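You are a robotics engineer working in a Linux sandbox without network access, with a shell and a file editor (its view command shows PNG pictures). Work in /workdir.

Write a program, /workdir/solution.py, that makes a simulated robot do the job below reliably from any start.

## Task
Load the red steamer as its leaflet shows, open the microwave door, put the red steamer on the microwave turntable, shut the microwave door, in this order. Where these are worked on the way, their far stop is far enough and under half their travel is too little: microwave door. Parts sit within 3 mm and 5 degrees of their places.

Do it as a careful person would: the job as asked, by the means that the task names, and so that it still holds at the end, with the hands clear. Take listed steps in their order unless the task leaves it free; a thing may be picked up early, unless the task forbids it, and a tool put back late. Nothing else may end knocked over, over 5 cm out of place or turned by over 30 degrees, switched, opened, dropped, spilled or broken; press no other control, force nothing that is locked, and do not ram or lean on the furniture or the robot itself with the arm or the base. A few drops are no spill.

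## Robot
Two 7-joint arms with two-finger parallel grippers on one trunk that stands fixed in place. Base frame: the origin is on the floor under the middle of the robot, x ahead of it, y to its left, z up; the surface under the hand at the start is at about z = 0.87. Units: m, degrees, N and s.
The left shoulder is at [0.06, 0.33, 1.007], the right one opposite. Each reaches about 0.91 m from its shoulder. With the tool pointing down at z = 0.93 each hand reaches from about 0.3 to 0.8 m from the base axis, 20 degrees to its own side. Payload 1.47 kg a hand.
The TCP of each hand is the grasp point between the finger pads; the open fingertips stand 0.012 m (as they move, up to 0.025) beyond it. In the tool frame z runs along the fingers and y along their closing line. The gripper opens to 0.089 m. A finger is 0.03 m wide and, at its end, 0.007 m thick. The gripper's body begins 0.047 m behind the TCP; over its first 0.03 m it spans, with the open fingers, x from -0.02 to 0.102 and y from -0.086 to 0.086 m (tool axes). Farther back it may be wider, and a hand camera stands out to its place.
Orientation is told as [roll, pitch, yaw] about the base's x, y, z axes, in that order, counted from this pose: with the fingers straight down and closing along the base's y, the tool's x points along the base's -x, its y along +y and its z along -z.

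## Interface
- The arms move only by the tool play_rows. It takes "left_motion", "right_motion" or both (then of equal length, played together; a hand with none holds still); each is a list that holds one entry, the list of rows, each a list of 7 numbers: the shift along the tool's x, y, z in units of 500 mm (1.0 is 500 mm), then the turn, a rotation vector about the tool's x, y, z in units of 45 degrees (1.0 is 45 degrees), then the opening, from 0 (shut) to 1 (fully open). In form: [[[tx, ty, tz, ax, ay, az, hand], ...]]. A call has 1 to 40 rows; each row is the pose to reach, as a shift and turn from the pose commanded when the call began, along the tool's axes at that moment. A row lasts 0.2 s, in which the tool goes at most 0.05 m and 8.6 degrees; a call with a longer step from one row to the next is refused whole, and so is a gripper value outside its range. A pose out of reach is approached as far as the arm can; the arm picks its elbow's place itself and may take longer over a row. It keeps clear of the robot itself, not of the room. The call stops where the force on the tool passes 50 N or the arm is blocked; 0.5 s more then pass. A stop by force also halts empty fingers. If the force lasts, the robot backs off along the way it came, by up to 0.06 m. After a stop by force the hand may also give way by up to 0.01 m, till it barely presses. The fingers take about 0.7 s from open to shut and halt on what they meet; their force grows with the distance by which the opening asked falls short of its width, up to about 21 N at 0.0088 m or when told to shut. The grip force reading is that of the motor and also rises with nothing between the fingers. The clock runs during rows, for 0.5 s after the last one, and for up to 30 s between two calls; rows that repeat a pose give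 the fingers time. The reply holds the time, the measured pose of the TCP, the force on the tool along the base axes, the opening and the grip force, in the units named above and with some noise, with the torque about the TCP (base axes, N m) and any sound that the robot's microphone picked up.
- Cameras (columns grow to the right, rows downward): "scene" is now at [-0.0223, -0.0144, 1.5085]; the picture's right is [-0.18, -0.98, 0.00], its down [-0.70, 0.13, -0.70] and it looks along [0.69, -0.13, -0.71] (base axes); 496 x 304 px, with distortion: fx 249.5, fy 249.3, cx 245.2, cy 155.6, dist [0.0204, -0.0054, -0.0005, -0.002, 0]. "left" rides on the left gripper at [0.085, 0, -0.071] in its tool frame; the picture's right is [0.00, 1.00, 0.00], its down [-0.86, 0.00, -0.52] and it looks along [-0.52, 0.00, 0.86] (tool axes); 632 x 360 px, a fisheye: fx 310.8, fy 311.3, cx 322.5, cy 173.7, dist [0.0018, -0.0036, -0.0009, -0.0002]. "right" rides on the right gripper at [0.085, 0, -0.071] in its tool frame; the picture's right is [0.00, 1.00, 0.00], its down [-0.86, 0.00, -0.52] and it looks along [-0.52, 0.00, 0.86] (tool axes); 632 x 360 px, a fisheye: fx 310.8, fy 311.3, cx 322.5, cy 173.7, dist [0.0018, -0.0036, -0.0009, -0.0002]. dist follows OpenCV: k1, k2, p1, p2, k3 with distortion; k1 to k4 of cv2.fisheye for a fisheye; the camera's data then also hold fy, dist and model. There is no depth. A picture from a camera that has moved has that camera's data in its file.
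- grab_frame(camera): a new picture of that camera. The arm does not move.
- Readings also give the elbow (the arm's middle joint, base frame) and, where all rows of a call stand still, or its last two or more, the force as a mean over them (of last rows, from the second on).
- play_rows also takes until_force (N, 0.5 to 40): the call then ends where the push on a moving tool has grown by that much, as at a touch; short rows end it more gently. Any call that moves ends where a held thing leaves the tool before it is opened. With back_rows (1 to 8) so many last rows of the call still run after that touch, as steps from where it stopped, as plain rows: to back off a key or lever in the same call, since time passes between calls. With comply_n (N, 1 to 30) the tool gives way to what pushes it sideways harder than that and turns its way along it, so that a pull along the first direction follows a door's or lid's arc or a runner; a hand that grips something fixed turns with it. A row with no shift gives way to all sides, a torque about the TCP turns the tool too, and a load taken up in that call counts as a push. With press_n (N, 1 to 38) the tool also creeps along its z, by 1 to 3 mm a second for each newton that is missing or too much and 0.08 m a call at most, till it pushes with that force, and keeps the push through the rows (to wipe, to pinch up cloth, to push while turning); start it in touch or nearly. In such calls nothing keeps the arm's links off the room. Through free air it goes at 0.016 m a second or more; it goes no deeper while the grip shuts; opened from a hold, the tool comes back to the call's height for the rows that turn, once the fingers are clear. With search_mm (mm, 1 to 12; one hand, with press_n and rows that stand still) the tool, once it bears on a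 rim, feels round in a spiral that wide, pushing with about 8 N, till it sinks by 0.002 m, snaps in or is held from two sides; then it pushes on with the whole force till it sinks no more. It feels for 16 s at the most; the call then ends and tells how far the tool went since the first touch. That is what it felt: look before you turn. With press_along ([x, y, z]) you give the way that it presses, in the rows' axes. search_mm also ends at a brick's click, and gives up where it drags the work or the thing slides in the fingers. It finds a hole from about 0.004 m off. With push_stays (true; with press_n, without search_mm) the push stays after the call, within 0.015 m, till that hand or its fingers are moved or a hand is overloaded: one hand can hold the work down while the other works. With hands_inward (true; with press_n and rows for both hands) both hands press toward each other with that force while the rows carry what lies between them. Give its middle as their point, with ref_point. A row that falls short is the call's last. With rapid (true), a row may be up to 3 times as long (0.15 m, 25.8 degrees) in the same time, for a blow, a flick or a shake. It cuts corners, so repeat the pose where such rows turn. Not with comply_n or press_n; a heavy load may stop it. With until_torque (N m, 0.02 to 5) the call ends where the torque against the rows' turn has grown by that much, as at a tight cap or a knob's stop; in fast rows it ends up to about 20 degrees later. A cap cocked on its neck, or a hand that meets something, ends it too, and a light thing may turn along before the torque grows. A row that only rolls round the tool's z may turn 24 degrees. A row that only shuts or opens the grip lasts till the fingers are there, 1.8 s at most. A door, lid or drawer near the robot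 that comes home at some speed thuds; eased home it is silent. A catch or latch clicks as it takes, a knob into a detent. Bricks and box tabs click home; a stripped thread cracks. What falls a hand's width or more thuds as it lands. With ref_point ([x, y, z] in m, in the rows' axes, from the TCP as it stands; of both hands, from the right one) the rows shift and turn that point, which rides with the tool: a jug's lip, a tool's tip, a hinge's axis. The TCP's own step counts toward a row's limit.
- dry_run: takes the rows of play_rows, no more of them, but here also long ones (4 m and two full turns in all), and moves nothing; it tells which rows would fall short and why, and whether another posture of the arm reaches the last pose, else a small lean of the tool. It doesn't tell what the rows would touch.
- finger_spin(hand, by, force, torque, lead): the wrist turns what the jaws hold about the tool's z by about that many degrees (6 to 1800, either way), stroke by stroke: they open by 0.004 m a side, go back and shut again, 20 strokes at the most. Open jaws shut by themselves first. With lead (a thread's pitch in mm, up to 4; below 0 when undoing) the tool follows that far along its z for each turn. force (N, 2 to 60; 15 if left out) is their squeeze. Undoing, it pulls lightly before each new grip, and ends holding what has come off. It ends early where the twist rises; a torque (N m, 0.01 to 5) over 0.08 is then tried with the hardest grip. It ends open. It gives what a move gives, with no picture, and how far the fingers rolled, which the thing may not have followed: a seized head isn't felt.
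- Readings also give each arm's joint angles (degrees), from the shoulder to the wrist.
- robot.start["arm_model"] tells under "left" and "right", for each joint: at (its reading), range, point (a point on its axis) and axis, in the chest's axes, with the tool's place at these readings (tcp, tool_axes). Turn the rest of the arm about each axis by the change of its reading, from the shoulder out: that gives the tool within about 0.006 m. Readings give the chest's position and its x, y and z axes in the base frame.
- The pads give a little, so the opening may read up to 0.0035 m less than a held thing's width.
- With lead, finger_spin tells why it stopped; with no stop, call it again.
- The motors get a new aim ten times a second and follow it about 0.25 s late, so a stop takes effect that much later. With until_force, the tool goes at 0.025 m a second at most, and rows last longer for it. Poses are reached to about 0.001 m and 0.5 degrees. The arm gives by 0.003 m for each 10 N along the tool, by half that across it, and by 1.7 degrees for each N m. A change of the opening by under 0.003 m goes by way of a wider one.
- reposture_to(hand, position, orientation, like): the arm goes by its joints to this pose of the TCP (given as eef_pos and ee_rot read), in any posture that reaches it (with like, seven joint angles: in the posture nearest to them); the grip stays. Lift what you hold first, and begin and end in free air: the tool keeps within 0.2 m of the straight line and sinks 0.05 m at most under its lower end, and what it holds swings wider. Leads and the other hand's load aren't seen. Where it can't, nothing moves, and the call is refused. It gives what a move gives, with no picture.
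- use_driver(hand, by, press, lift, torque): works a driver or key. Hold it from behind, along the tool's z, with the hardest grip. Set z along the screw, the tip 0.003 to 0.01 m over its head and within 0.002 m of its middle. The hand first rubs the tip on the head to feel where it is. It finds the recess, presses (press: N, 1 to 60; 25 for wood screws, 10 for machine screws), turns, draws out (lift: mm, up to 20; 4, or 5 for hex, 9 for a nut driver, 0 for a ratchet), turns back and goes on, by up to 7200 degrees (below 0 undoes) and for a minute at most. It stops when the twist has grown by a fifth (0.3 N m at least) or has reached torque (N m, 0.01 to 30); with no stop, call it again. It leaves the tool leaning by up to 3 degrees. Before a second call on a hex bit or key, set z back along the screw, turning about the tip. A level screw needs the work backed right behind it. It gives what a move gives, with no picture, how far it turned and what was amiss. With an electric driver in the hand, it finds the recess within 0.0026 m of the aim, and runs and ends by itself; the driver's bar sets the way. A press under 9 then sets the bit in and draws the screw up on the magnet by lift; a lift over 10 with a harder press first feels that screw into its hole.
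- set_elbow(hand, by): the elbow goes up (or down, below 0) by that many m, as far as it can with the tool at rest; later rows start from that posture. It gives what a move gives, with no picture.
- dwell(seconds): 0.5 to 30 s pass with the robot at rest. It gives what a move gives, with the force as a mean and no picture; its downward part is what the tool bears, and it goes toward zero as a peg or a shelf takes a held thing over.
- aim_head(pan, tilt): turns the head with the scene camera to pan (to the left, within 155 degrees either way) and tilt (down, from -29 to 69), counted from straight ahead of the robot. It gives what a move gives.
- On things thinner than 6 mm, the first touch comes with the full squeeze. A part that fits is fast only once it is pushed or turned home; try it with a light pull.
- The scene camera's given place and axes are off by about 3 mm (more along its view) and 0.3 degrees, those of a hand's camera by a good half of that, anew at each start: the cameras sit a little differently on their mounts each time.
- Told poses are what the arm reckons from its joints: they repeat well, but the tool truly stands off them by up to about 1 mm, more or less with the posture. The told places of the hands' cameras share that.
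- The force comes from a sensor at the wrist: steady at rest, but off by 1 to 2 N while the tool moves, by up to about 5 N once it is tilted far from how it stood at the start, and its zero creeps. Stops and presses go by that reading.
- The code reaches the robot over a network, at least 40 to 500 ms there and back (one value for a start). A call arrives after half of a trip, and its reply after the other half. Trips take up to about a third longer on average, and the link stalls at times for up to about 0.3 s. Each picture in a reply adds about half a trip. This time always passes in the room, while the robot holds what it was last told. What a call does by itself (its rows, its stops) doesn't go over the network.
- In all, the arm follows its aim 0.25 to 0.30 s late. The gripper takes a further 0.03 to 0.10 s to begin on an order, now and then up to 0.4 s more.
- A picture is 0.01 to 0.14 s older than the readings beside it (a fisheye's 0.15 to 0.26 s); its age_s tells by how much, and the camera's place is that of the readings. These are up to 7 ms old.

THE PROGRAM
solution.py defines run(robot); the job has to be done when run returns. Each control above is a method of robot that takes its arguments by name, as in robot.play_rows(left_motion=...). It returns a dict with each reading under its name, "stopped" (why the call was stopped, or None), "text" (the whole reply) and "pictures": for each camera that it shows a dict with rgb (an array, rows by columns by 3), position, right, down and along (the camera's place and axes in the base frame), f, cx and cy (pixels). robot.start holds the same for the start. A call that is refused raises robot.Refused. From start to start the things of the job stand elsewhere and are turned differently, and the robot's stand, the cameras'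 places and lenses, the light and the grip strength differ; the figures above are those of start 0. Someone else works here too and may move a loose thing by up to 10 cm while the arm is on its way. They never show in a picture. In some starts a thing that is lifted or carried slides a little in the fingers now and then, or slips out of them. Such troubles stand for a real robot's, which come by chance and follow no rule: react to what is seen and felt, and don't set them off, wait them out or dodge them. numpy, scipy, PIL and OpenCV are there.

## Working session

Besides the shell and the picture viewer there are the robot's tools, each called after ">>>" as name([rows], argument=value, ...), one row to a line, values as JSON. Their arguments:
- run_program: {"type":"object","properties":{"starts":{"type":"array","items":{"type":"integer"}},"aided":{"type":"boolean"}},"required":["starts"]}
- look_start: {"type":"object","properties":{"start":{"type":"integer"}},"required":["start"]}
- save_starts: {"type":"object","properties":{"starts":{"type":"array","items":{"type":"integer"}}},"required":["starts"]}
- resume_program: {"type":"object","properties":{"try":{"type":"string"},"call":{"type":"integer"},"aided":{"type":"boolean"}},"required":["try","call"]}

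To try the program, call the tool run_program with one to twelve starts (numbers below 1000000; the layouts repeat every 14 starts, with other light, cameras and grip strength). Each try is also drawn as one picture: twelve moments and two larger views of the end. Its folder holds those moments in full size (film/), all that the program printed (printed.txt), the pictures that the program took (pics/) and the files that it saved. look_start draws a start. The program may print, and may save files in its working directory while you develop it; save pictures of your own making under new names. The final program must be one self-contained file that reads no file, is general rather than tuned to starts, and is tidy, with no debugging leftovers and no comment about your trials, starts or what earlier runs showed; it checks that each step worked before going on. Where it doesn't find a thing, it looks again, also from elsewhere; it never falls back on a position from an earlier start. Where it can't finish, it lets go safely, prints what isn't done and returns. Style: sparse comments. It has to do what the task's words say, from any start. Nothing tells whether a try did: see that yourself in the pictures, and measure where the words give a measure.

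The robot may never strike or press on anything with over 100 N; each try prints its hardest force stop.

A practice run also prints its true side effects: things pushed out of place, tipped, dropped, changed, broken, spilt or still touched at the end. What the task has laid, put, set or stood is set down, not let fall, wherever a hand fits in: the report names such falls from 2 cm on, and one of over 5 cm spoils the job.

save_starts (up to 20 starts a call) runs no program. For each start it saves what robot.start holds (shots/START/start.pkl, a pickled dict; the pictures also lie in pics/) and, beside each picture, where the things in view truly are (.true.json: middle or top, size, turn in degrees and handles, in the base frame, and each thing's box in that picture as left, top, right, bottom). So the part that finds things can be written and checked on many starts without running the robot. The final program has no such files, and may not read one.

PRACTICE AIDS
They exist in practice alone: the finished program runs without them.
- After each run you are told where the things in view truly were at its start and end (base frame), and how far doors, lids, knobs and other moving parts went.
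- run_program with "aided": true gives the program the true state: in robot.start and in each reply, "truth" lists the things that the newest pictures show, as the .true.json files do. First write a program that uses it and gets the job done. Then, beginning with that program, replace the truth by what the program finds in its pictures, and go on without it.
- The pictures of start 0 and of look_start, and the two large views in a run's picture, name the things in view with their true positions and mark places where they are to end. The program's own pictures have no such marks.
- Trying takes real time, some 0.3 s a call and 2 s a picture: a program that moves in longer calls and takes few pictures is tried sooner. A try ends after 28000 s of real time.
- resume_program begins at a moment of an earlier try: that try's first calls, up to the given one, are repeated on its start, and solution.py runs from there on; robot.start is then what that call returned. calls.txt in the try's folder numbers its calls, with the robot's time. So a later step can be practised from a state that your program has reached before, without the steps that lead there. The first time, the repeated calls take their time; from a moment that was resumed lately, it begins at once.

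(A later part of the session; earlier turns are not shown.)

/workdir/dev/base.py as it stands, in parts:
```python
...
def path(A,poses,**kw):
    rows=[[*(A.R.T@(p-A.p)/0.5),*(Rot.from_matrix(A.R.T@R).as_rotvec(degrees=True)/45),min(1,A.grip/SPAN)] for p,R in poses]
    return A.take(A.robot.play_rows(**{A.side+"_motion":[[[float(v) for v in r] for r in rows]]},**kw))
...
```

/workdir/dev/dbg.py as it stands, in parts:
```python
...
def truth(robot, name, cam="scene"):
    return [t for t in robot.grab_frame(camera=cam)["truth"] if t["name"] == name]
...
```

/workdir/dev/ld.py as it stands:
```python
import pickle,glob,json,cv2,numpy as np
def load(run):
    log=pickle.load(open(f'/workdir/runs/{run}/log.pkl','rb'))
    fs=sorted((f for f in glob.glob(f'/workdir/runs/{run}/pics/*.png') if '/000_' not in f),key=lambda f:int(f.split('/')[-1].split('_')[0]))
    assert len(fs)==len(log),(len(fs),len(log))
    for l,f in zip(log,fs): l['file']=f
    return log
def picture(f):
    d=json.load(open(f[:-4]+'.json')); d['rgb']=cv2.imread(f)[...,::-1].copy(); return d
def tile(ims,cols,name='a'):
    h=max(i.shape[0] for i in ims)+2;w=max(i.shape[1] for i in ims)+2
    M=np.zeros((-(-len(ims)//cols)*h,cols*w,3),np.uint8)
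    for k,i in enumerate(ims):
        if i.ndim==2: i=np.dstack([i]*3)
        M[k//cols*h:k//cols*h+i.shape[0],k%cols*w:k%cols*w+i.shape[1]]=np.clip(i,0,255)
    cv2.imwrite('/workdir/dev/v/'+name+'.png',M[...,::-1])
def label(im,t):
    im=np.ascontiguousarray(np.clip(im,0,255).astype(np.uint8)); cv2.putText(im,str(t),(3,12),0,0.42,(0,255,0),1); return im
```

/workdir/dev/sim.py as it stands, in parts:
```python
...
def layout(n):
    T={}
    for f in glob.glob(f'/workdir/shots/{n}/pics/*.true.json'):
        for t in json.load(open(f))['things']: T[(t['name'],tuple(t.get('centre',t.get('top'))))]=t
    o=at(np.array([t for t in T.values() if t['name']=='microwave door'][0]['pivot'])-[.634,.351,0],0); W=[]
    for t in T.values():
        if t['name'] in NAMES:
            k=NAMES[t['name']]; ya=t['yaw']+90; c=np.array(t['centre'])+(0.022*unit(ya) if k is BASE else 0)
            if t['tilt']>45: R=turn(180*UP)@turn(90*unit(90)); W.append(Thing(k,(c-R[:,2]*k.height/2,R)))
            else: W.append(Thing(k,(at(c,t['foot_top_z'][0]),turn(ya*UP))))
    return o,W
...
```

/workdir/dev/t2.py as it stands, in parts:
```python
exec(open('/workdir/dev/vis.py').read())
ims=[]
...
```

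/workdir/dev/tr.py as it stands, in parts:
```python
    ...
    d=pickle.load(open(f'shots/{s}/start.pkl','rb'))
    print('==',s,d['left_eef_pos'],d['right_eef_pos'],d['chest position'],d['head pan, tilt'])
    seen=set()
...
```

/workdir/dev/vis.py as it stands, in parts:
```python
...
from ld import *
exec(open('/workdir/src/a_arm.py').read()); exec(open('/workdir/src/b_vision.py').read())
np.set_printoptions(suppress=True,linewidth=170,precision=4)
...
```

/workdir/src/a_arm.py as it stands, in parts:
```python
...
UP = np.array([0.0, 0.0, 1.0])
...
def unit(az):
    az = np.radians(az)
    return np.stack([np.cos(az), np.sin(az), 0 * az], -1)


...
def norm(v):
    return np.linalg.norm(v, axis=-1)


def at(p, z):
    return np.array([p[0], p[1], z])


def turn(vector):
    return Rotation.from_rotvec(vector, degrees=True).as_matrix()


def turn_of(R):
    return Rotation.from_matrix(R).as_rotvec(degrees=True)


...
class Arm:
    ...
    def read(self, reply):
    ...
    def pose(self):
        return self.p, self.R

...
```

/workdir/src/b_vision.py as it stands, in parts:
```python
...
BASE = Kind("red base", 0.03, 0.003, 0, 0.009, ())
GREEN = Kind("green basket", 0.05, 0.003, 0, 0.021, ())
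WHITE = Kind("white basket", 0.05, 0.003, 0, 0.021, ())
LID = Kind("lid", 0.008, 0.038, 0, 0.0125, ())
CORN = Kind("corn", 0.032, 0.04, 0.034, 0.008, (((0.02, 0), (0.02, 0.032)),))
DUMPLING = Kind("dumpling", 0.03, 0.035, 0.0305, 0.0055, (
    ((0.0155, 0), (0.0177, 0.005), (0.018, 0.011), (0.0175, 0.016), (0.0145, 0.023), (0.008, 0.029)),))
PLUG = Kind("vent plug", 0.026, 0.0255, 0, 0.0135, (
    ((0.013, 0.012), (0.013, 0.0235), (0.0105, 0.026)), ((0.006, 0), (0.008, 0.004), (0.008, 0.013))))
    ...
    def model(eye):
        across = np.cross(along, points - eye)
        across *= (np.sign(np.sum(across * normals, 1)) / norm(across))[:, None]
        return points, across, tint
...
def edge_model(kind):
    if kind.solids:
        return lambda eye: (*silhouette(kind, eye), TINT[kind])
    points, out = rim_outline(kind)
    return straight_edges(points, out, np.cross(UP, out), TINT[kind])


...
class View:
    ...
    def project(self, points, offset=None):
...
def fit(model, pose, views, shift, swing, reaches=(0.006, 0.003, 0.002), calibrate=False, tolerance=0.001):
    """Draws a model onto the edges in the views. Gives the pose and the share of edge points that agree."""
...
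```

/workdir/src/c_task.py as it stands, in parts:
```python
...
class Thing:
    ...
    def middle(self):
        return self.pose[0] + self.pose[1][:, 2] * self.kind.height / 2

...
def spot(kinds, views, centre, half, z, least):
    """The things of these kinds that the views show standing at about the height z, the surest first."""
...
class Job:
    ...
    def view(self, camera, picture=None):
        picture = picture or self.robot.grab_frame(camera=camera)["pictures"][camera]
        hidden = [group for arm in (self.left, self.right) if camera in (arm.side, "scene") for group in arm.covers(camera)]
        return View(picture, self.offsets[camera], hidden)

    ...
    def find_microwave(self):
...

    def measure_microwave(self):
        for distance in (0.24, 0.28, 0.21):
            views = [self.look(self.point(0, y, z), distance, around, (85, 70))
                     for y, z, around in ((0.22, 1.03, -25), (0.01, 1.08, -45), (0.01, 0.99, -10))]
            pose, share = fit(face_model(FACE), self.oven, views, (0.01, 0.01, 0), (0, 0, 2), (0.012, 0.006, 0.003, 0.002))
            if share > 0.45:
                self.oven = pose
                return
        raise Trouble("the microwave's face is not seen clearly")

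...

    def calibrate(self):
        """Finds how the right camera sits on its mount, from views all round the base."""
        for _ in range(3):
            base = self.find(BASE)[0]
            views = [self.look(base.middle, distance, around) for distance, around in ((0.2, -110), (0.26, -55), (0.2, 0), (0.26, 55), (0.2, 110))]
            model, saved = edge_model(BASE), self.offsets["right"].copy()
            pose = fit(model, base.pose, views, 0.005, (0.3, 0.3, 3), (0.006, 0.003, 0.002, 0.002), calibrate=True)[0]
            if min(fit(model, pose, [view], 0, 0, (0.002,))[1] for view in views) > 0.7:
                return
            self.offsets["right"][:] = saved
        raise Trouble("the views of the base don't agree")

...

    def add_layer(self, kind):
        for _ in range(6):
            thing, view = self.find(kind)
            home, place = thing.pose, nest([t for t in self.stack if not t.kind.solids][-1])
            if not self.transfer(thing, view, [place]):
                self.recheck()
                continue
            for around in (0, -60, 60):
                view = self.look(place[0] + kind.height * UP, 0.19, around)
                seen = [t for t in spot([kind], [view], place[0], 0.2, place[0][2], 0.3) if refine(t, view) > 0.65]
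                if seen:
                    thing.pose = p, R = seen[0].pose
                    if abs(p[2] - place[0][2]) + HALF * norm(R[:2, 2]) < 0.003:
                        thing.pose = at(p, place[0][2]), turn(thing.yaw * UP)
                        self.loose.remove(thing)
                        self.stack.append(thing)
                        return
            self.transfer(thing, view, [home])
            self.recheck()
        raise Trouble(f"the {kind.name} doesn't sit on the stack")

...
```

>>> run_program(starts=[3,4,9,10,12,14], aided=true)

```text
start 3: the program ran to its end; ended at 444 s after 308 calls; force stops 0; side effects: none; picture: runs/020_start3/film.png
truly, at the start (base frame, m): red steamer middle [0.298, -0.242, 0.885], turned -90.0 degrees; green steamer basket middle [0.314, -0.483, 0.899], turned -90.0 degrees; corn piece middle [0.611, -0.126, 0.89], turned -94.0 degrees; corn piece middle [0.607, -0.187, 0.89], turned -94.0 degrees; corn piece middle [0.543, -0.209, 0.89], turned -110.0 degrees; corn piece middle [0.702, -0.366, 0.886], turned -165.0 degrees; white steamer basket middle [0.315, -0.653, 0.899], turned -90.0 degrees; dumpling middle [0.551, -0.122, 0.889], turned -94.0 degrees; dumpling middle [0.726, -0.266, 0.885], turned -170.0 degrees; dumpling middle [0.701, -0.167, 0.885], turned 106.0 degrees; dumpling middle [0.601, -0.297, 0.889], turned -41.0 degrees; red steamer lid middle [0.316, -0.823, 0.888], turned -90.0 degrees; white vent plug middle [0.476, -0.112, 0.887], turned 168.0 degrees; microwave door middle [0.638, 0.254, 1.039], turned to 0.0 degrees (shut 0.0, open 100.0); microwave turntable top [0.792, 0.257, 0.948], turned -90.0 degrees; power level key middle [0.615, 0.02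, 1.096], slid to -0.0 (shut 0.0, open 0.001)
truly, at the end (base frame, m): red steamer middle [0.295, -0.19, 0.885], turned 180.0 degrees; green steamer basket middle [0.295, -0.211, 0.919], turned -90.0 degrees; corn piece middle [0.611, -0.126, 0.89], turned -94.0 degrees; corn piece middle [0.607, -0.187, 0.89], turned -94.0 degrees; corn piece middle [0.543, -0.209, 0.89], turned -110.0 degrees; corn piece middle [0.328, -0.179, 0.92], turned -121.0 degrees; white steamer basket middle [0.315, -0.653, 0.899], turned -90.0 degrees; dumpling middle [0.551, -0.122, 0.889], turned -94.0 degrees; dumpling middle [0.726, -0.266, 0.885], turned -170.0 degrees; dumpling middle [0.701, -0.167, 0.885], turned 106.0 degrees; dumpling middle [0.601, -0.297, 0.889], turned -41.0 degrees; red steamer lid middle [0.316, -0.823, 0.888], turned -90.0 degrees; white vent plug middle [0.476, -0.112, 0.887], turned 168.0 degrees; microwave door middle [0.638, 0.254, 1.039], turned to 0.0 degrees (shut 0.0, open 100.0); microwave turntable top [0.792, 0.257, 0.948], turned -90.0 degrees; long steamer tray middle [0.315, -0.653, 0.876], turned -90.0 degrees
truly, parts that move: microwave door turns from 0 (shut) to 100 (open) degrees: 0 at the start, 0 to 0 on the way, 0 at the end; power level key slides from 0 (shut) to 1 (open) mm: -0 at the start, -0 to -0 on the way, -0 at the end; reheat key slides from 0 (shut) to 1 (open) mm: -0 at the start, -0 to -0 on the way, -0 at the end; hot drink key slides from 0 (shut) to 1 (open) mm: -0 at the start, -0 to -0 on the way, -0 at the end; one key slides from 0 (shut) to 1 (open) mm: -0 at the start, -0 to -0 on the way, -0 at the end; nine key slides from 0 (shut) to 1 (open) mm: -0 at the start, -0 to -0 on the way, -0 at the end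; oats key slides from 0 (shut) to 1 (open) mm: -0 at the start, -0 to -0 on the way, -0 at the end
Stopped: no corn is found. Not done: put the corn in, put the white basket on, put the dumplings in, put the lid on, push the vent plug in, open the door, put the steamer on the turntable, shut the door.

start 4: the program ran to its end; ended at 264 s after 170 calls; force stops 0; side effects: none; picture: runs/020_start4/film.png
truly, at the start (base frame, m): red steamer middle [0.297, -0.345, 0.885], turned -88.0 degrees; green steamer basket middle [0.299, -0.535, 0.899], turned -89.0 degrees; corn piece middle [0.724, -0.371, 0.886], turned -103.0 degrees; corn piece middle [0.613, -0.294, 0.89], turned -90.0 degrees; corn piece middle [0.738, -0.226, 0.886], turned 54.0 degrees; corn piece middle [0.493, -0.43, 0.89], turned 78.0 degrees; white steamer basket middle [0.302, -0.705, 0.899], turned -89.0 degrees; dumpling middle [0.553, -0.233, 0.889], turned -90.0 degrees; dumpling middle [0.553, -0.294, 0.889], turned -90.0 degrees; dumpling middle [0.737, -0.459, 0.885], turned 115.0 degrees; dumpling middle [0.553, -0.416, 0.889], turned -90.0 degrees; red steamer lid middle [0.304, -0.875, 0.888], turned -89.0 degrees; white vent plug middle [0.536, -0.341, 0.887], turned -90.0 degrees; microwave door middle [0.638, 0.154, 1.039], turned to 0.0 degrees (shut 0.0, open 100.0); power level key middle [0.615, -0.08, 1.096], slid to -0.0 (shut 0.0, open 0.001); one key middle [0.615, -0.066, 1.076], slid to -0.0 (shut 0.0, open 0.001)
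truly, at the end (base frame, m): red steamer middle [0.296, -0.291, 0.885], turned 180.0 degrees; green steamer basket middle [0.297, -0.313, 0.919], turned -1.0 degrees; corn piece middle [0.33, -0.281, 0.92], turned -59.0 degrees; corn piece middle [0.613, -0.294, 0.89], turned -90.0 degrees; corn piece middle [0.329, -0.346, 0.92], turned -8.0 degrees; corn piece middle [0.493, -0.43, 0.89], turned 78.0 degrees; white steamer basket middle [0.302, -0.705, 0.899], turned -89.0 degrees; dumpling middle [0.553, -0.233, 0.889], turned -90.0 degrees; dumpling middle [0.553, -0.294, 0.889], turned -90.0 degrees; dumpling middle [0.737, -0.459, 0.885], turned 115.0 degrees; dumpling middle [0.553, -0.416, 0.889], turned -90.0 degrees; red steamer lid middle [0.304, -0.875, 0.888], turned -89.0 degrees; white vent plug middle [0.536, -0.341, 0.887], turned -90.0 degrees; microwave door middle [0.638, 0.154, 1.039], turned to 0.0 degrees (shut 0.0, open 100.0); mug middle [0.53, -0.54, 0.917], turned -125.0 degrees; lunch tray middle [0.558, -0.325, 0.876], turned -90.0 degrees
truly, parts that move: microwave door turns from 0 (shut) to 100 (open) degrees: 0 at the start, 0 to 0 on the way, 0 at the end; power level key slides from 0 (shut) to 1 (open) mm: -0 at the start, -0 to -0 on the way, -0 at the end; one key slides from 0 (shut) to 1 (open) mm: -0 at the start, -0 to -0 on the way, -0 at the end; reheat key slides from 0 (shut) to 1 (open) mm: -0 at the start, -0 to -0 on the way, -0 at the end; hot drink key slides from 0 (shut) to 1 (open) mm: -0 at the start, -0 to -0 on the way, -0 at the end; four key slides from 0 (shut) to 1 (open) mm: -0 at the start, -0 to -0 on the way, -0 at the end; eight key slides from 0 (shut) to 1 (open) mm: -0 at the start, -0 to -0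 on the way, -0 at the end; seven key slides from 0 (shut) to 1 (open) mm: -0 at the start, -0 to -0 on the way, -0 at the end
Stopped: the right arm finds no way to [ 0.63 -0.46  1.08]. Not done: put the corn in, put the white basket on, put the dumplings in, put the lid on, push the vent plug in, open the door, put the steamer on the turntable, shut the door.

start 9: the program ran to its end; ended at 197 s after 139 calls; force stops 0; side effects: none; picture: runs/020_start9/film.png
truly, at the start (base frame, m): red steamer middle [0.343, -0.473, 0.885], turned -93.0 degrees; green steamer basket middle [0.319, -0.698, 0.899], turned -90.0 degrees; corn piece middle [0.717, -0.414, 0.886], turned 164.0 degrees; corn piece middle [0.615, -0.447, 0.89], turned 141.0 degrees; corn piece middle [0.745, -0.545, 0.886], turned 56.0 degrees; corn piece middle [0.615, -0.517, 0.89], turned -90.0 degrees; white steamer basket middle [0.317, -0.868, 0.899], turned -90.0 degrees; dumpling middle [0.751, -0.318, 0.885], turned 41.0 degrees; dumpling middle [0.555, -0.394, 0.889], turned -90.0 degrees; dumpling middle [0.555, -0.455, 0.889], turned -90.0 degrees; dumpling middle [0.555, -0.516, 0.889], turned -90.0 degrees; red steamer lid middle [0.316, -1.038, 0.888], turned -90.0 degrees; white vent plug middle [0.546, -0.332, 0.887], turned -169.0 degrees; microwave door middle [0.638, 0.054, 1.039], turned to 0.0 degrees (shut 0.0, open 100.0); mug middle [0.53, -0.64, 0.917], turned -125.0 degrees; one key middle [0.615, -0.166, 1.076], slid to -0.0 (shut 0.0, open 0.001)
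truly, at the end (base frame, m): red steamer middle [0.343, -0.473, 0.885], turned -93.0 degrees; green steamer basket middle [0.319, -0.698, 0.899], turned -90.0 degrees; corn piece middle [0.717, -0.414, 0.886], turned 164.0 degrees; corn piece middle [0.615, -0.447, 0.89], turned 141.0 degrees; corn piece middle [0.745, -0.545, 0.886], turned 56.0 degrees; corn piece middle [0.615, -0.517, 0.89], turned -90.0 degrees; dumpling middle [0.751, -0.318, 0.885], turned 41.0 degrees; dumpling middle [0.555, -0.394, 0.889], turned -90.0 degrees; dumpling middle [0.555, -0.455, 0.889], turned -90.0 degrees; dumpling middle [0.555, -0.516, 0.889], turned -90.0 degrees; white vent plug middle [0.546, -0.332, 0.887], turned -169.0 degrees; microwave door middle [0.638, 0.054, 1.039], turned to 0.0 degrees (shut 0.0, open 100.0); mug middle [0.53, -0.64, 0.917], turned -125.0 degrees; lunch tray middle [0.56, -0.425, 0.876], turned -90.0 degrees; mug middle [0.545, -0.78, 0.917], turned 160.0 degrees; oats key middle [0.614, -0.217, 0.977], slid to -0.0 (shut 0.0, open 0.001)
truly, parts that move: microwave door turns from 0 (shut) to 100 (open) degrees: 0 at the start, 0 to 0 on the way, 0 at the end; one key slides from 0 (shut) to 1 (open) mm: -0 at the start, -0 to -0 on the way, -0 at the end; hot drink key slides from 0 (shut) to 1 (open) mm: -0 at the start, -0 to -0 on the way, -0 at the end; reheat key slides from 0 (shut) to 1 (open) mm: -0 at the start, -0 to -0 on the way, -0 at the end; soup key slides from 0 (shut) to 1 (open) mm: -0 at the start, -0 to -0 on the way, -0 at the end; ready meal key slides from 0 (shut) to 1 (open) mm: -0 at the start, -0 to -0 on the way, -0 at the end; oats key slides from 0 (shut) to 1 (open) mm: -0 at the start, -0 to -0 on the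 way, -0 at the end; baked potato key slides from 0 (shut) to 1 (open) mm: -0 at the start, -0 to -0 on the way, -0 at the end
Stopped: the views of the base don't agree. Not done: find the things, set the base ready, put the green basket on, put the corn in, put the white basket on, put the dumplings in, put the lid on, push the vent plug in, open the door, put the steamer on the turntable, shut the door.

start 10: the program ran to its end; ended at 646 s after 377 calls; force stops 0; side effects: none; picture: runs/020_start10/film.png
truly, at the start (base frame, m): red steamer middle [0.355, -0.295, 0.885], turned -3.0 degrees; green steamer basket middle [0.391, -0.502, 0.899], turned -92.0 degrees; corn piece middle [0.559, -0.124, 0.886], turned 126.0 degrees; corn piece middle [0.767, -0.254, 0.886], turned -126.0 degrees; corn piece middle [0.544, -0.368, 0.89], turned 156.0 degrees; corn piece middle [0.665, -0.367, 0.89], turned -90.0 degrees; white steamer basket middle [0.386, -0.672, 0.899], turned -92.0 degrees; dumpling middle [0.605, -0.184, 0.889], turned -90.0 degrees; dumpling middle [0.605, -0.245, 0.889], turned -90.0 degrees; dumpling middle [0.605, -0.306, 0.889], turned -90.0 degrees; dumpling middle [0.605, -0.367, 0.889], turned -90.0 degrees; red steamer lid middle [0.381, -0.842, 0.888], turned -92.0 degrees; white vent plug middle [0.535, -0.206, 0.887], turned -29.0 degrees; microwave door middle [0.688, 0.204, 1.039], turned to 0.0 degrees (shut 0.0, open 100.0); power level key middle [0.665, -0.03, 1.096], slid to -0.0 (shut 0.0, open 0.001); one key middle [0.665, -0.016, 1.076], slid to -0.0 (shut 0.0, open 0.001)
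truly, at the end (base frame, m): red steamer middle [0.348, -0.239, 0.885], turned 179.0 degrees; green steamer basket middle [0.347, -0.262, 0.919], turned -91.0 degrees; corn piece middle [0.312, -0.295, 0.92], turned 124.0 degrees; corn piece middle [0.38, -0.229, 0.92], turned -82.0 degrees; corn piece middle [0.379, -0.296, 0.92], turned 50.0 degrees; corn piece middle [0.314, -0.228, 0.92], turned -136.0 degrees; white steamer basket middle [0.347, -0.261, 0.963], turned -2.0 degrees; dumpling middle [0.605, -0.184, 0.889], turned -90.0 degrees; dumpling middle [0.605, -0.245, 0.889], turned -90.0 degrees; dumpling middle [0.38, -0.23, 0.963], turned -79.0 degrees; dumpling middle [0.605, -0.367, 0.889], turned -90.0 degrees; red steamer lid middle [0.381, -0.842, 0.888], turned -92.0 degrees; white vent plug middle [0.535, -0.206, 0.887], turned -29.0 degrees; microwave door middle [0.688, 0.204, 1.039], turned to 0.0 degrees (shut 0.0, open 100.0); microwave turntable top [0.842, 0.207, 0.948], turned -90.0 degrees; lunch tray middle [0.61, -0.275, 0.876], turned -90.0 degrees
truly, parts that move: microwave door turns from 0 (shut) to 100 (open) degrees: 0 at the start, 0 to 0 on the way, 0 at the end; power level key slides from 0 (shut) to 1 (open) mm: -0 at the start, -0 to -0 on the way, -0 at the end; one key slides from 0 (shut) to 1 (open) mm: -0 at the start, -0 to -0 on the way, -0 at the end; reheat key slides from 0 (shut) to 1 (open) mm: -0 at the start, -0 to -0 on the way, -0 at the end; hot drink key slides from 0 (shut) to 1 (open) mm: -0 at the start, -0 to -0 on the way, -0 at the end; four key slides from 0 (shut) to 1 (open) mm: -0 at the start, -0 to -0 on the way, -0 at the end; eight key slides from 0 (shut) to 1 (open) mm: -0 at the start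, -0 to -0 on the way, -0 at the end; seven key slides from 0 (shut) to 1 (open) mm: -0 at the start, -0 to -0 on the way, -0 at the end
Stopped: the white basket is not seen on the stack. Not done: put the dumplings in, put the lid on, push the vent plug in, open the door, put the steamer on the turntable, shut the door.

start 12: the program ran to its end; ended at 510 s after 328 calls; force stops 0; side effects: none; picture: runs/020_start12/film.png
truly, at the start (base frame, m): red steamer middle [0.314, -0.352, 0.885], turned -99.0 degrees; green steamer basket middle [0.302, -0.559, 0.899], turned -88.0 degrees; corn piece middle [0.707, -0.322, 0.886], turned -38.0 degrees; corn piece middle [0.615, -0.295, 0.89], turned -90.0 degrees; corn piece middle [0.615, -0.356, 0.89], turned -90.0 degrees; corn piece middle [0.615, -0.417, 0.89], turned -90.0 degrees; white steamer basket middle [0.308, -0.729, 0.899], turned -88.0 degrees; dumpling middle [0.555, -0.234, 0.889], turned -90.0 degrees; dumpling middle [0.722, -0.428, 0.885], turned 91.0 degrees; dumpling middle [0.555, -0.356, 0.889], turned -90.0 degrees; dumpling middle [0.555, -0.417, 0.889], turned -90.0 degrees; red steamer lid middle [0.315, -0.899, 0.888], turned -88.0 degrees; white vent plug middle [0.43, -0.336, 0.883], turned 72.0 degrees; microwave door middle [0.638, 0.154, 1.039], turned to 0.0 degrees (shut 0.0, open 100.0); power level key middle [0.615, -0.08, 1.096], slid to -0.0 (shut 0.0, open 0.001); one key middle [0.615, -0.066, 1.076], slid to -0.0 (shut 0.0, open 0.001)
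truly, at the end (base frame, m): red steamer middle [0.296, -0.293, 0.885], turned -179.0 degrees; green steamer basket middle [0.305, -0.565, 0.899], turned -87.0 degrees; corn piece middle [0.707, -0.322, 0.886], turned -38.0 degrees; corn piece middle [0.615, -0.295, 0.89], turned -90.0 degrees; corn piece middle [0.615, -0.356, 0.89], turned -90.0 degrees; corn piece middle [0.615, -0.417, 0.89], turned -90.0 degrees; white steamer basket middle [0.308, -0.729, 0.899], turned -88.0 degrees; dumpling middle [0.555, -0.234, 0.889], turned -90.0 degrees; dumpling middle [0.722, -0.428, 0.885], turned 91.0 degrees; dumpling middle [0.555, -0.356, 0.889], turned -90.0 degrees; dumpling middle [0.555, -0.417, 0.889], turned -90.0 degrees; red steamer lid middle [0.315, -0.899, 0.888], turned -88.0 degrees; white vent plug middle [0.43, -0.336, 0.883], turned 72.0 degrees; microwave door middle [0.638, 0.154, 1.039], turned to 0.0 degrees (shut 0.0, open 100.0); lunch tray middle [0.56, -0.325, 0.876], turned -90.0 degrees; mug middle [0.53, -0.54, 0.917], turned -125.0 degrees
truly, parts that move: microwave door turns from 0 (shut) to 100 (open) degrees: 0 at the start, 0 to 0 on the way, 0 at the end; power level key slides from 0 (shut) to 1 (open) mm: -0 at the start, -0 to -0 on the way, -0 at the end; one key slides from 0 (shut) to 1 (open) mm: -0 at the start, -0 to -0 on the way, -0 at the end; reheat key slides from 0 (shut) to 1 (open) mm: -0 at the start, -0 to -0 on the way, -0 at the end; hot drink key slides from 0 (shut) to 1 (open) mm: -0 at the start, -0 to -0 on the way, -0 at the end; four key slides from 0 (shut) to 1 (open) mm: -0 at the start, -0 to -0 on the way, -0 at the end; seven key slides from 0 (shut) to 1 (open) mm: -0 at the start, -0 to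 -0 on the way, -0 at the end; eight key slides from 0 (shut) to 1 (open) mm: -0 at the start, -0 to -0 on the way, -0 at the end
Stopped: the green basket doesn't sit on the stack. Not done: put the green basket on, put the corn in, put the white basket on, put the dumplings in, put the lid on, push the vent plug in, open the door, put the steamer on the turntable, shut the door.

start 14: the program ran to its end; ended at 122 s after 78 calls; force stops 1, the hardest at 50 N; side effects: none; picture: runs/020_start14/film.png
truly, at the start (base frame, m): red steamer middle [0.321, -0.358, 0.885], turned 101.0 degrees; green steamer basket middle [0.296, -0.562, 0.899], turned -87.0 degrees; corn piece middle [0.527, -0.173, 0.886], turned 15.0 degrees; corn piece middle [0.74, -0.422, 0.886], turned 59.0 degrees; corn piece middle [0.615, -0.356, 0.89], turned -90.0 degrees; corn piece middle [0.593, -0.422, 0.89], turned 123.0 degrees; white steamer basket middle [0.313, -0.725, 0.899], turned -180.0 degrees; dumpling middle [0.623, -0.231, 0.889], turned 147.0 degrees; dumpling middle [0.514, -0.25, 0.889], turned -25.0 degrees; dumpling middle [0.555, -0.356, 0.889], turned -90.0 degrees; dumpling middle [0.527, -0.414, 0.889], turned -109.0 degrees; red steamer lid middle [0.314, -0.902, 0.888], turned -87.0 degrees; white vent plug middle [0.501, -0.311, 0.887], turned 140.0 degrees; microwave door middle [0.638, 0.154, 1.039], turned to 0.0 degrees (shut 0.0, open 100.0); microwave turntable top [0.792, 0.157, 0.948], turned -90.0 degrees; power level key middle [0.615, -0.08, 1.096], slid to -0.0 (shut 0.0, open 0.001)
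truly, at the end (base frame, m): red steamer middle [0.321, -0.358, 0.885], turned 101.0 degrees; green steamer basket middle [0.296, -0.562, 0.899], turned -87.0 degrees; corn piece middle [0.495, -0.136, 0.886], turned 20.0 degrees; corn piece middle [0.74, -0.422, 0.886], turned 59.0 degrees; corn piece middle [0.615, -0.356, 0.89], turned -90.0 degrees; corn piece middle [0.593, -0.422, 0.89], turned 123.0 degrees; white steamer basket middle [0.313, -0.725, 0.899], turned -180.0 degrees; dumpling middle [0.623, -0.231, 0.889], turned 147.0 degrees; dumpling middle [0.514, -0.25, 0.889], turned -25.0 degrees; dumpling middle [0.555, -0.356, 0.889], turned -90.0 degrees; dumpling middle [0.527, -0.414, 0.889], turned -109.0 degrees; red steamer lid middle [0.314, -0.902, 0.888], turned -87.0 degrees; white vent plug middle [0.501, -0.311, 0.887], turned 140.0 degrees; microwave door middle [0.638, 0.154, 1.039], turned to 0.0 degrees (shut 0.0, open 100.0); microwave turntable top [0.792, 0.157, 0.948], turned -90.0 degrees; melt key middle [0.614, -0.117, 0.931], slid to -0.0 (shut 0.0, open 0.001)
truly, parts that move: microwave door turns from 0 (shut) to 100 (open) degrees: 0 at the start, 0 to 0 on the way, 0 at the end; power level key slides from 0 (shut) to 1 (open) mm: -0 at the start, -0 to -0 on the way, -0 at the end; reheat key slides from 0 (shut) to 1 (open) mm: -0 at the start, -0 to -0 on the way, -0 at the end; hot drink key slides from 0 (shut) to 1 (open) mm: -0 at the start, -0 to -0 on the way, -0 at the end; four key slides from 0 (shut) to 1 (open) mm: -0 at the start, -0 to -0 on the way, -0 at the end; one key slides from 0 (shut) to 1 (open) mm: -0 at the start, -0 to -0 on the way, -0 at the end; eight key slides from 0 (shut) to 1 (open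) mm: -0 at the start, -0 to -0 on the way, -0 at the end; six key slides from 0 (shut) to 1 (open) mm: -0 at the start, -0 to -0 on the way, -0 at the end
Stopped: the microwave's face is not seen clearly. Not done: find the things, set the base ready, put the green basket on, put the corn in, put the white basket on, put the dumplings in, put the lid on, push the vent plug in, open the door, put the steamer on the turntable, shut the door.
```

```bash
cd /workdir && ls runs/020_start3 && cat > dev/rp.py <<'E'
"""Run(name): logged calls + pictures with truth. R.replay(version) re-runs the program on the log."""
import sys,json,glob,time,traceback,pickle,os
sys.path.insert(0,'/workdir/dev'); from ld import tile,label
for f in ([os.environ['VER']] if 'VER' in os.environ else ['/workdir/src/a_arm.py','/workdir/src/b_vision.py','/workdir/src/c_task.py']): exec(compile(open(f).read(),f,'exec'))
np.set_printoptions(suppress=True,linewidth=190,precision=4); A_=np.array
NAMES={'red steamer':BASE,'green steamer basket':GREEN,'white steamer basket':WHITE,'red steamer lid':LID,'corn piece':CORN,'dumpling':DUMPLING,'white vent plug':PLUG}
def mm(v): return (np.array(v)*1000).round(1)
def true(T,kind=None):
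    out=[]
    for t in T:
        k=NAMES.get(t['name'])
        if k and kind in (None,k):
            ya=t['yaw']+90; c=A_(t['centre'])+(0.022*unit(ya) if k is BASE else 0)
            x=Thing(k,(at(c,t['foot_top_z'][0]),turn(ya*UP))); x.tilt=t['tilt']; out.append(x)
    return out
class Run:
    class Refused(Exception): pass
    def __init__(s,name):
        s.name=name; d=f'/workdir/runs/{name}'; s.start,s.log=pickle.load(open(d+'/log.pkl','rb')); s.i=0
        fs=sorted((f for f in glob.glob(d+'/pics/*.png') if '/000_' not in f),key=lambda f:int(f.split('/')[-1].split('_')[0]))
        s.pics=[i for i,l in enumerate(s.log) if isinstance(l[3],dict) and l[3].get('pictures')]; it=iter(fs); s.file={}
        for i in s.pics:
            for c in s.log[i][3]['pictures']: f=next(it); s.file[i,f[:-4].split('_')[-1]]=f
        s.pics=[i for i in s.pics if s.log[i][0]=='grab_frame']; s.job=Job(s)
        n=int(name.split('start')[1])%14; s.o=A_([t for t in json.load(open(f'/workdir/shots/{n}/pics/000_left.true.json'))['things'] if t['name']=='microwave door'][0]['pivot'])-[.634,.351,1.04]
    def where(s,i): return '/'.join(s.log[i][1])
    def find(s,*keys): return [i for i in s.pics if all(k in s.where(i) for k in keys)]
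    def picture(s,i):
        c=s.log[i][2]['camera']; return dict(s.log[i][3]['pictures'][c],rgb=cv2.imread(s.file[i,c])[...,::-1].copy())
    def state(s,i):
        r=next((l[3] for l in s.log[i::-1] if isinstance(l[3],dict) and 'right_eef_pos' in l[3]),s.start); s.job.left.read(r); s.job.right.read(r); return s.job
    def view(s,i): return s.state(i).view(s.log[i][2]['camera'],s.picture(i))
    def true(s,i,kind=None): return true(s.log[i][3].get('truth',[]),kind)
    def calibrate(s):
        I=[i for i in s.find('calibrate') if 'find' not in s.where(i)][-5:]; V=[s.view(i) for i in I]; t=spot([BASE],V[2:3],V[2].mount[0],.2,.87,.2)[0]
        fit(edge_model(BASE),t.pose,V,.005,(.3,.3,3),(.006,.003,.002,.002),calibrate=True); return s
    def __getattr__(s,name):
        def call(**kw):
            n,w,k,r=s.log[s.i]; assert n==name,(s.i,n,name); s.i+=1
            if isinstance(r,str): raise s.Refused(r)
            if n=='grab_frame': s.last=s.i-1; return dict(r,pictures={k['camera']:s.picture(s.i-1)})
            return r
        return call
def draw(v,model,pose,size=70,sc=2):
    X,n,_=model((v.mount[0]-pose[0])@pose[1]); uv=v.project(pose[0]+X@pose[1].T); c=uv.mean(0)
    M=np.array([[sc,0,size*sc-c[0]*sc],[0,sc,size*sc-c[1]*sc]]); im=cv2.warpAffine(np.nan_to_num(v.rgb,nan=60),M,(int(2*size*sc),)*2,flags=cv2.INTER_CUBIC)
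    for u in (uv-c+size)*sc: cv2.circle(im,(int(round(u[0])),int(round(u[1]))),0,(0,255,255),-1)
    return im
def runs(*pre): return [Run(os.path.basename(d)) for p in pre for d in sorted(glob.glob(f'/workdir/runs/{p}' + ('' if 'start' in p else '_*')),key=lambda d:int(d.split('start')[1]))]
def err(r,i,t):
    T=r.true(i,t.kind)
    if not T: return None
    x=min(T,key=lambda x:norm(x.middle-t.middle)); return mm(t.middle-x.middle)
E
cat > dev/t.py <<'E'
exec(open('/workdir/dev/rp.py').read())
r=Run('020_start14')
for i,l in enumerate(r.log):
    if isinstance(l[3],str) or l[3].get('stopped'): print(i,l[:3],l[3] if isinstance(l[3],str) else l[3]['text'][:900]); print(r.state(i-1).right.p,r.job.right.q)
r.job.find_microwave(); print(r.job.oven[0]-r.o,turn_of(r.job.oven[1]))
last=None
for i in r.pics:
    for t in r.true(i,CORN):
        if t.middle[1]>-.2 and (last is None or norm(t.middle-last)>.002): last=t.middle; print(i,r.where(i),last,r.state(i).right.p)
I=r.find('measure_micro'); tile([label(cv2.resize(r.picture(i)['rgb'],None,fx=.7,fy=.7),i) for i in I],3)
r=Run('020_start4')
for i,l in enumerate(r.log):
    if isinstance(l[3],str): print(i,l)
print(r.where(len(r.log)-1),r.state(len(r.log)-1).right.p,r.job.right.q,r.log[-1][2])
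E
python3 dev/t.py
```

```text
calls.txt
film
film.png
log.pkl
pics
printed.txt
solution.py
75 ('reposture_to', ['prepare', 'measure_microwave', 'look', 'travel', 'swing_to', 'swing_to'], {'hand': 'right', 'position': [0.3645068790910089, -0.21275460591694495, 0.6897686678966637], 'orientation': [11.21153690274833, 19.360711905688927, 174.81152213232286], 'like': [81.35091114884558, 34.70066202890357, -57.1, 151.0677153297925, -84.55956429811305, -8.03881299304199, 124.04913243649663]}) time_s: 120.3
left_eef_pos: [0.3002, 0.2496, 1.3299]
left_ee_rot: [0.2, 0.0, 159.9]
left_force: [0.2, 0.2, 0.1]
left_ft_torque: [-0.03, 0.04, 0.0]
left_width: 0.0888
left_gripper_force: 0.1
left_joint angles: [16.0, -18.1, 1.3, 69.3, 0.8, 128.8, -2.4]
left_elbow: [0.0199, 0.34, 1.3021]
right_eef_pos: [0.5386, -0.147, 0.9189]
right_ee_rot: [-11.2, 65.6, 171.9]
right_force: [0.0, 0.1, -0.1]
right_ft_torque: [-0.01, -0.01, -0.01]
right_width: 0.0888
right_gripper_force: 0.0
right_joint angles: [105.6, 72.8, -91.5, 153.5, -28.3, -48.9, 96.1]
right_elbow: [0.035, -0.0469, 1.095]
chest position: [0.0001, 0.0001, 1.007]
chest axes: [[1.0, 0.0, 0.0], [0.0, 1.0, 0.0], [0.0, 0.0, 1.0]]
head pan, tilt: [-9.9, 45.4]
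stops so far: 1, the hardest at 50 N
stopped (right hand): the force on the tool passed its limit at 50 N (the readings are from after the stop); the commanded pose is now the measured o
[ 0.5131 -0.0688  1.0328] [112.2  82.3 -99.2 154.3 -15.5 -60.4  89.5]
[ 0.614  -0.0456  0.    ] [ 0.      0.     -0.7209]
3 prepare/survey/look/view [ 0.527 -0.173  0.886] [ 0.4858 -0.1745  1.0768]
77 prepare/measure_microwave/look/view [ 0.495 -0.136  0.886] [ 0.5384 -0.1465  0.9192]
fill/find/survey/look/travel/swing_to [ 0.6285 -0.4591  1.0763] [  2.2  -0.7 -15.  110.9  -0.2  40.8  -0.1] {'hand': 'right', 'position': [0.6286303154392476, -0.45872715891038995, 1.0764823398619774], 'orientation': [1.8710850632924537e-05, 29.00021758956293, 167.23296510585408], 'like': [-53.025658180958466, -1.014651017029273, 40.0, 110.91200503998589, 1.0740166644485512, 40.86493053448718, -0.73568571068924]}
```

View /workdir/dev/v/a.png

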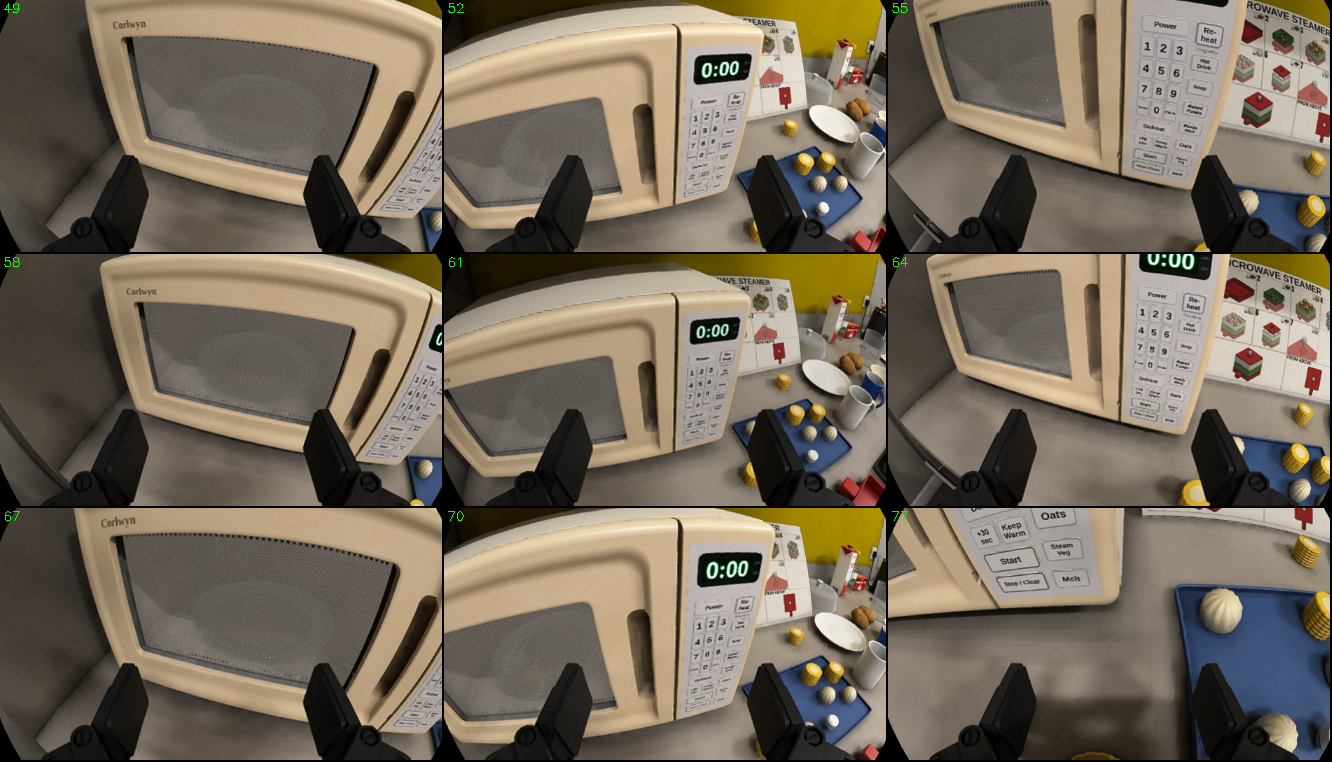

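```bash
cd /workdir && cat > dev/t.py <<'E'
exec(open('/workdir/dev/rp.py').read())
for r in runs('020'):
    n=0
    for i,l in enumerate(r.log):
        if l[0]=='reposture_to':
            n+=1
            if isinstance(l[3],str): print(r.name,i,l[3][:200]); continue
            h=l[2]['hand']; q=A_(l[3][h+'_joint angles']); k=A_(l[2]['like'])
            if np.abs(q-k).max()>6: print(r.name[4:],i,l[1][1:3],A_(l[2]['position']).round(2),'from',getattr(r.state(i-1),h).q.round().astype(int),'like',k.round().astype(int),'got',q.round().astype(int))
    print(n)
E
python3 dev/t.py | cut -c1-220
```

```text
start3 7 ['survey', 'look'] [ 0.63 -0.36  1.08] from [ 17   2  -1 108   0  42   0] like [ -3  -4   0 114   0  41   0] got [  7  -4 -10 114  -1  41   1]
start3 43 ['measure_microwave', 'look'] [ 0.51 -0.06  1.09] from [  -5  -22    0  136   21   86 -138] like [ 38  -3  12 115 -60  68   3] got [ 31  -3  19 115 -60  68   3]
start3 219 ['find', 'survey'] [ 0.63 -0.36  1.08] from [ 21   2  -6 108   0  41   0] like [ -3  -3   0 114   0  41   0] got [ 11  -3 -14 114  -1  41   1]
81
start4 7 ['survey', 'look'] [ 0.63 -0.46  1.08] from [  8  -2  -2 113   0  40   0] like [-13   0   0 110   0  41   0] got [ -2   0 -11 110   0  41   0]
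start4 44 ['measure_microwave', 'look'] [0.49 0.14 1.08] from [ 29 -12  10 130  33  26 -94] like [ 68  27   0 111  62 -61 -36] got [-52 -72  83 128 -17 -18  87]
start4 50 ['measure_microwave', 'look'] [0.49 0.   1.13] from [  55    6    3  120 -120   49  135] like [ 63  -1   0 121 -91  79 121] got [ 56  -1   6 122 -91  78 121]
start4 164 ['find', 'survey'] [ 0.63 -0.27  1.08] from [ 20 -26   0 135   0  42   0] like [  6  -2   0 113   0  41   0] got [ 12  -3  -6 113  -1  41   0]
start4 167 ['find', 'survey'] [ 0.63 -0.46  1.08] from [ 12  -2  -6 113  -1  41   0] like [-13  -1   0 111   0  41   0] got [  2  -1 -15 111   0  41   0]
start4 168 ['find', 'survey'] [ 0.63 -0.46  1.08] from [  2  -1 -15 111   0  41   0] like [ 28  -1 -40 111  -1  41   1] got [  2  -1 -15 111   0  41   0]
start4 169 ['find', 'survey'] [ 0.63 -0.46  1.08] from [  2  -1 -15 111   0  41   0] like [-53  -1  40 111   1  41  -1] got [  2  -1 -15 111   0  41   0]
49
51
start10 50 ['measure_microwave', 'look'] [ 0.54 -0.03  1.04] from [ 55  11   4 108 -94  74 118] like [  37   -5    0  137 -153   40  160] got [  43   -5   -6  137 -154   40  160]
97
start12 7 ['survey', 'look'] [ 0.63 -0.46  1.08] from [  8  -2  -2 113   0  40   0] like [-13   0   0 110   0  41   0] got [ -2   0 -11 110   0  41   0]
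start12 44 ['measure_microwave', 'look'] [0.49 0.14 1.08] from [ 30 -10   9 129  33  25 -94] like [ 68  27   0 110  62 -61 -37] got [-52 -72  82 128 -20 -18  90]
start12 319 ['recheck', 'look'] [ 0.26 -0.32  0.99] from [-52 -35  -2 151  -1  64  35] like [  4 -99   0 176   0  74   0] got [-51 -36  -1 152  -1  64  34]
85
start14 7 ['survey', 'look'] [ 0.63 -0.46  1.08] from [  7  -2  -1 112   0  41   0] like [-13   0   0 110   0  41   0] got [ -2   0 -10 110   0  41   0]
start14 44 ['measure_microwave', 'look'] [0.49 0.14 1.08] from [ 26 -13  10 131  32  26 -94] like [ 68  28   0 110  62 -61 -37] got [-53 -72  82 127 -22 -18  91]
start14 56 ['measure_microwave', 'look'] [0.46 0.13 1.1 ] from [  37  -19   -1  151 -151   40  158] like [  60    0    0  124 -116   49  131] got [  54    0    6  124 -115   49  131]
start14 59 ['measure_microwave', 'look'] [0.46 0.01 1.15] from [  54    0    6  124 -116   49  131] like [ 67  -3   0 120 -88  83 117] got [ 56  -3  11 120 -88  82 118]
start14 71 ['measure_microwave', 'look'] [0.44 0.02 1.05] from [ 56   2   3 121 -94  76 123] like [ 45  -5  11 119 -47  58  76] got [ 54  -4   2 119 -47  59  76]
start14 73 ['measure_microwave', 'look'] [ 0.51 -0.07  1.02] from [ 35 -11  19 117   0  40  29] like [ 42  14   0 151  26 -71  -7] got [112  84 -98 155 -14 -61  90]
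start14 75 ['measure_microwave', 'look'] [ 0.36 -0.21  0.69] from [112  82 -99 154 -16 -60  90] like [ 81  35 -57 151 -85  -8 124] got [106  73 -92 154 -28 -49  96]
32
```

```bash
cd /workdir && cat > dev/t.py <<'E'
exec(open('/workdir/dev/rp.py').read())
r=Run('020_start12')
for i in (317,318,319,320): l=r.log[i]; print(i,l[0],A_(l[2].get('position',0)).round(2),A_(l[2].get('like',0)).round(),l[3]['right_eef_pos'],l[3]['right_joint angles'],l[3]['stopped'],l[3]['text'].split('\n')[18:])
Q=A_([l[2]['like'] for r in runs('020') for l in r.log if l[0]=='reposture_to' and np.abs(A_(l[3][l[2]['hand']+'_joint angles'])-l[2]['like']).max()<6]); print(Q.min(0).round(),Q.max(0).round()); print(Q[Q[:,5]<0].round())
from ld import load
print([ (l['q'][0].round()) for l in load('019_start7') if l['tag'].startswith('oven')])
E
python3 dev/t.py | cut -c1-420; grep -h " q \[" runs/01[567]_start1/printed.txt | sed 's/F \[.*w [0-9.]*//' | awk 'NR%4==0' | cut -c1-110
```

```text
317 play_rows 0 0 [0.2362, -0.5661, 0.9482] [-51.8, -34.6, -1.5, 151.1, -0.7, 63.3, 34.8] None ['chest position: [-0.0, 0.0002, 1.0071]', 'chest axes: [[1.0, 0.0, 0.0001], [0.0, 1.0, -0.0001], [-0.0001, 0.0001, 1.0]]', 'head pan, tilt: [-9.7, 45.8]']
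318 play_rows 0 0 [0.2362, -0.5661, 0.9483] [-51.7, -34.6, -1.5, 151.0, -0.7, 63.5, 34.8] stopped in row 2 (right hand): the force on the tool changed by as much as was asked; the commanded pose now lies on the row's line, as far along as the tool got ['chest position: [0.0001, 0.0001, 1.0071]', 'chest axes: [[1.0, 0.0, 0.0], [0.0, 1.0, 0.0], [0.0, 0.0, 1.0]]', 'head pan, tilt: [-9.7, 45.8]', "stopped in row 2 (right
319 reposture_to [ 0.26 -0.32  0.99] [  4. -99.   0. 176.   0.  74.  -0.] [0.2413, -0.5575, 0.9542] [-50.6, -36.5, -0.7, 151.6, -0.7, 63.9, 33.7] stopped (right hand): the held thing left the tool; the commanded pose is now the measured one ['chest axes: [[1.0, 0.0, -0.0001], [0.0, 1.0, -0.0011], [0.0001, 0.0011, 1.0]]', 'head pan, tilt: [-9.7, 45.8]', 'stopped (right hand): the held thing left the tool; the commande
320 play_rows 0 0 [0.2403, -0.558, 0.9517] [-50.7, -36.4, -0.7, 151.7, -0.7, 63.8, 33.8] None ['right_elbow: [-0.024, -0.2291, 1.274]', "right joints allow a turn about the tool's z of: [210.0, -280.0]", 'chest position: [0.0001, 0.0001, 1.0069]', 'chest axes: [[1.0, 0.0, 0.0], [0.0, 1.0, 0.0], [0.0, 0.0, 1.0]]', 'head pan, tilt: [-9.7, 45.8]']
[ -71.  -99.  -99.   69. -153.  -60. -155.] [112.  83.  79. 176.  35. 129. 160.]
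[[-51. -64.  79. 125. -22. -14.  83.]
 [-51. -64.  78. 125. -25. -14.  86.]
 [-51. -64.  78. 124. -27. -14.  87.]
 [112.  83. -99. 154. -16. -60.  90.]]
[array([  31.,  -52.,   -1.,  146.,  135.,  -39., -126.]), array([   8.,  -11.,    0.,  150.,  145.,   54., -158.]), array([  10.,   -1.,    3.,  138.,  150.,   52., -160.]), array([ 34.,   0.,   9., 153.,  40., -59., -17.]), array([  6.,   5.,  -9., 148., -38., -59.,  97.]), array([-13.,  14.,  -2., 126., -77., -60., -39.])]
grip [0.3065, -0.2212, 0.8876]  q [51, 27, 14, 131, -46, 111, -102] 
over [0.6425, 0.1176, 0.9929]  q [39, 29, 6, 102, -138, 46, -123] 
out [0.5902, 0.1028, 0.985]  q [41, 22, 7, 114, -137, 52, -121] 
0.12 [0.6536, 0.1187, 0.9747]  q [38, 32, 6, 98, -135, 41, -126] 
swung [0.3726, 0.1963, 1.1774]  q [-28, -48, 23, 123, 35, 86, -47] 
2 [0.5672, 0.0733, 1.1718]  q [-23, -16, 50, 112, -13, 38, 36] 
-2 [0.5878, 0.0689, 1.1728]  q [-28, -10, 57, 107, -21, 41, 43] ['heard: click']
```

```bash
cd /workdir && cat >> dev/rp.py <<'E'
def trace(r,a,b,kind=None):
    for i in range(a,min(b,len(r.log))):
        n,w,k,x=r.log[i]
        if n=='grab_frame': print(i,'PIC','/'.join(w[-3:]),[(t.pose[0].round(3).tolist(),t.tilt) for t in r.true(i,kind)] if kind else ''); continue
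        h=k.get('hand','left' if 'left_motion' in k else 'right')
        print(i,'/'.join(w[-3:-1]),x[h+'_eef_pos'],x[h+'_width'],x[h+'_force'],(x['stopped'] or '').split(':')[-1][:28],*[l for l in x['text'].split('\n') if 'heard' in l])
E
cat > dev/t.py <<'E'
exec(open('/workdir/dev/rp.py').read())
r=Run('020_start12'); i=r.find('add_layer','pick')[0]; trace(r,i,i+24,GREEN)
E
python3 dev/t.py | cut -c1-200
```

```text
93 PIC transfer/pick/view [([0.302, -0.559, 0.874], 0)]
94 pick/touch [0.2341, -0.5619, 0.9164] 0.0167 [0.1, -0.2, 0.0] 
95 settle/move [0.2339, -0.5618, 0.9164] 0.0167 [0.5, -0.4, 0.1] 
96 pick/grip [0.2339, -0.5618, 0.9164] 0.0029 [-0.2, 0.9, 1.9] 
97 put/move [0.2344, -0.5617, 0.9865] 0.0032 [0.4, -0.4, -1.6] 
98 put/travel [0.298, -0.382, 1.014] 0.0036 [0.1, -0.6, -1.5] 
99 put/move [0.2984, -0.3823, 0.9706] 0.0032 [0.7, -0.6, -0.3] 
100 settle/move [0.2983, -0.3821, 0.9705] 0.0032 [0.6, -0.4, -0.6] 
101 lower/touch [0.2984, -0.3823, 0.9644] 0.0029 [0.4, -0.9, 0.3]  the force on the tool chang
102 put/move [0.2976, -0.3822, 1.034] 0.0032 [0.3, -0.7, -1.6] 
103 put/travel [0.2338, -0.5618, 0.9916] 0.0032 [0.0, -0.2, -0.5] 
104 put/move [0.2339, -0.5613, 0.9464] 0.0029 [0.0, -0.6, -0.5] 
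105 settle/move [0.234, -0.5623, 0.9466] 0.0029 [0.1, -0.2, -0.5] 
106 settle/move [0.2342, -0.5615, 0.946] 0.0029 [0.0, -0.2, -0.4] 
107 lower/touch [0.2343, -0.5616, 0.9459] 0.0029 [0.4, -0.1, 0.2]  the force on the tool chang
108 let_go/grip [0.2343, -0.5616, 0.9459] 0.008 [0.2, -0.2, 0.1] 
109 let_go/move [0.234, -0.5619, 1.006] 0.008 [0.2, -0.2, -0.2] 
110 look/travel [0.2647, -0.3158, 0.9862] 0.008 [0.0, -0.8, -0.1] 
111 look/grip [0.2647, -0.3158, 0.9864] 0.0883 [0.1, -0.9, 0.0] 
112 PIC recheck/look/view [([0.302, -0.559, 0.874], 0)]
113 look/travel [0.2903, -0.5294, 1.0177] 0.0883 [0.2, -0.5, 0.0] 
114 look/grip [0.2903, -0.5291, 1.0177] 0.0883 [0.4, -0.2, 0.0] 
115 PIC examine/look/view [([0.302, -0.559, 0.874], 0)]
116 pick/travel [0.2733, -0.5414, 1.118] 0.0883 [0.0, -0.2, -0.1] 
```

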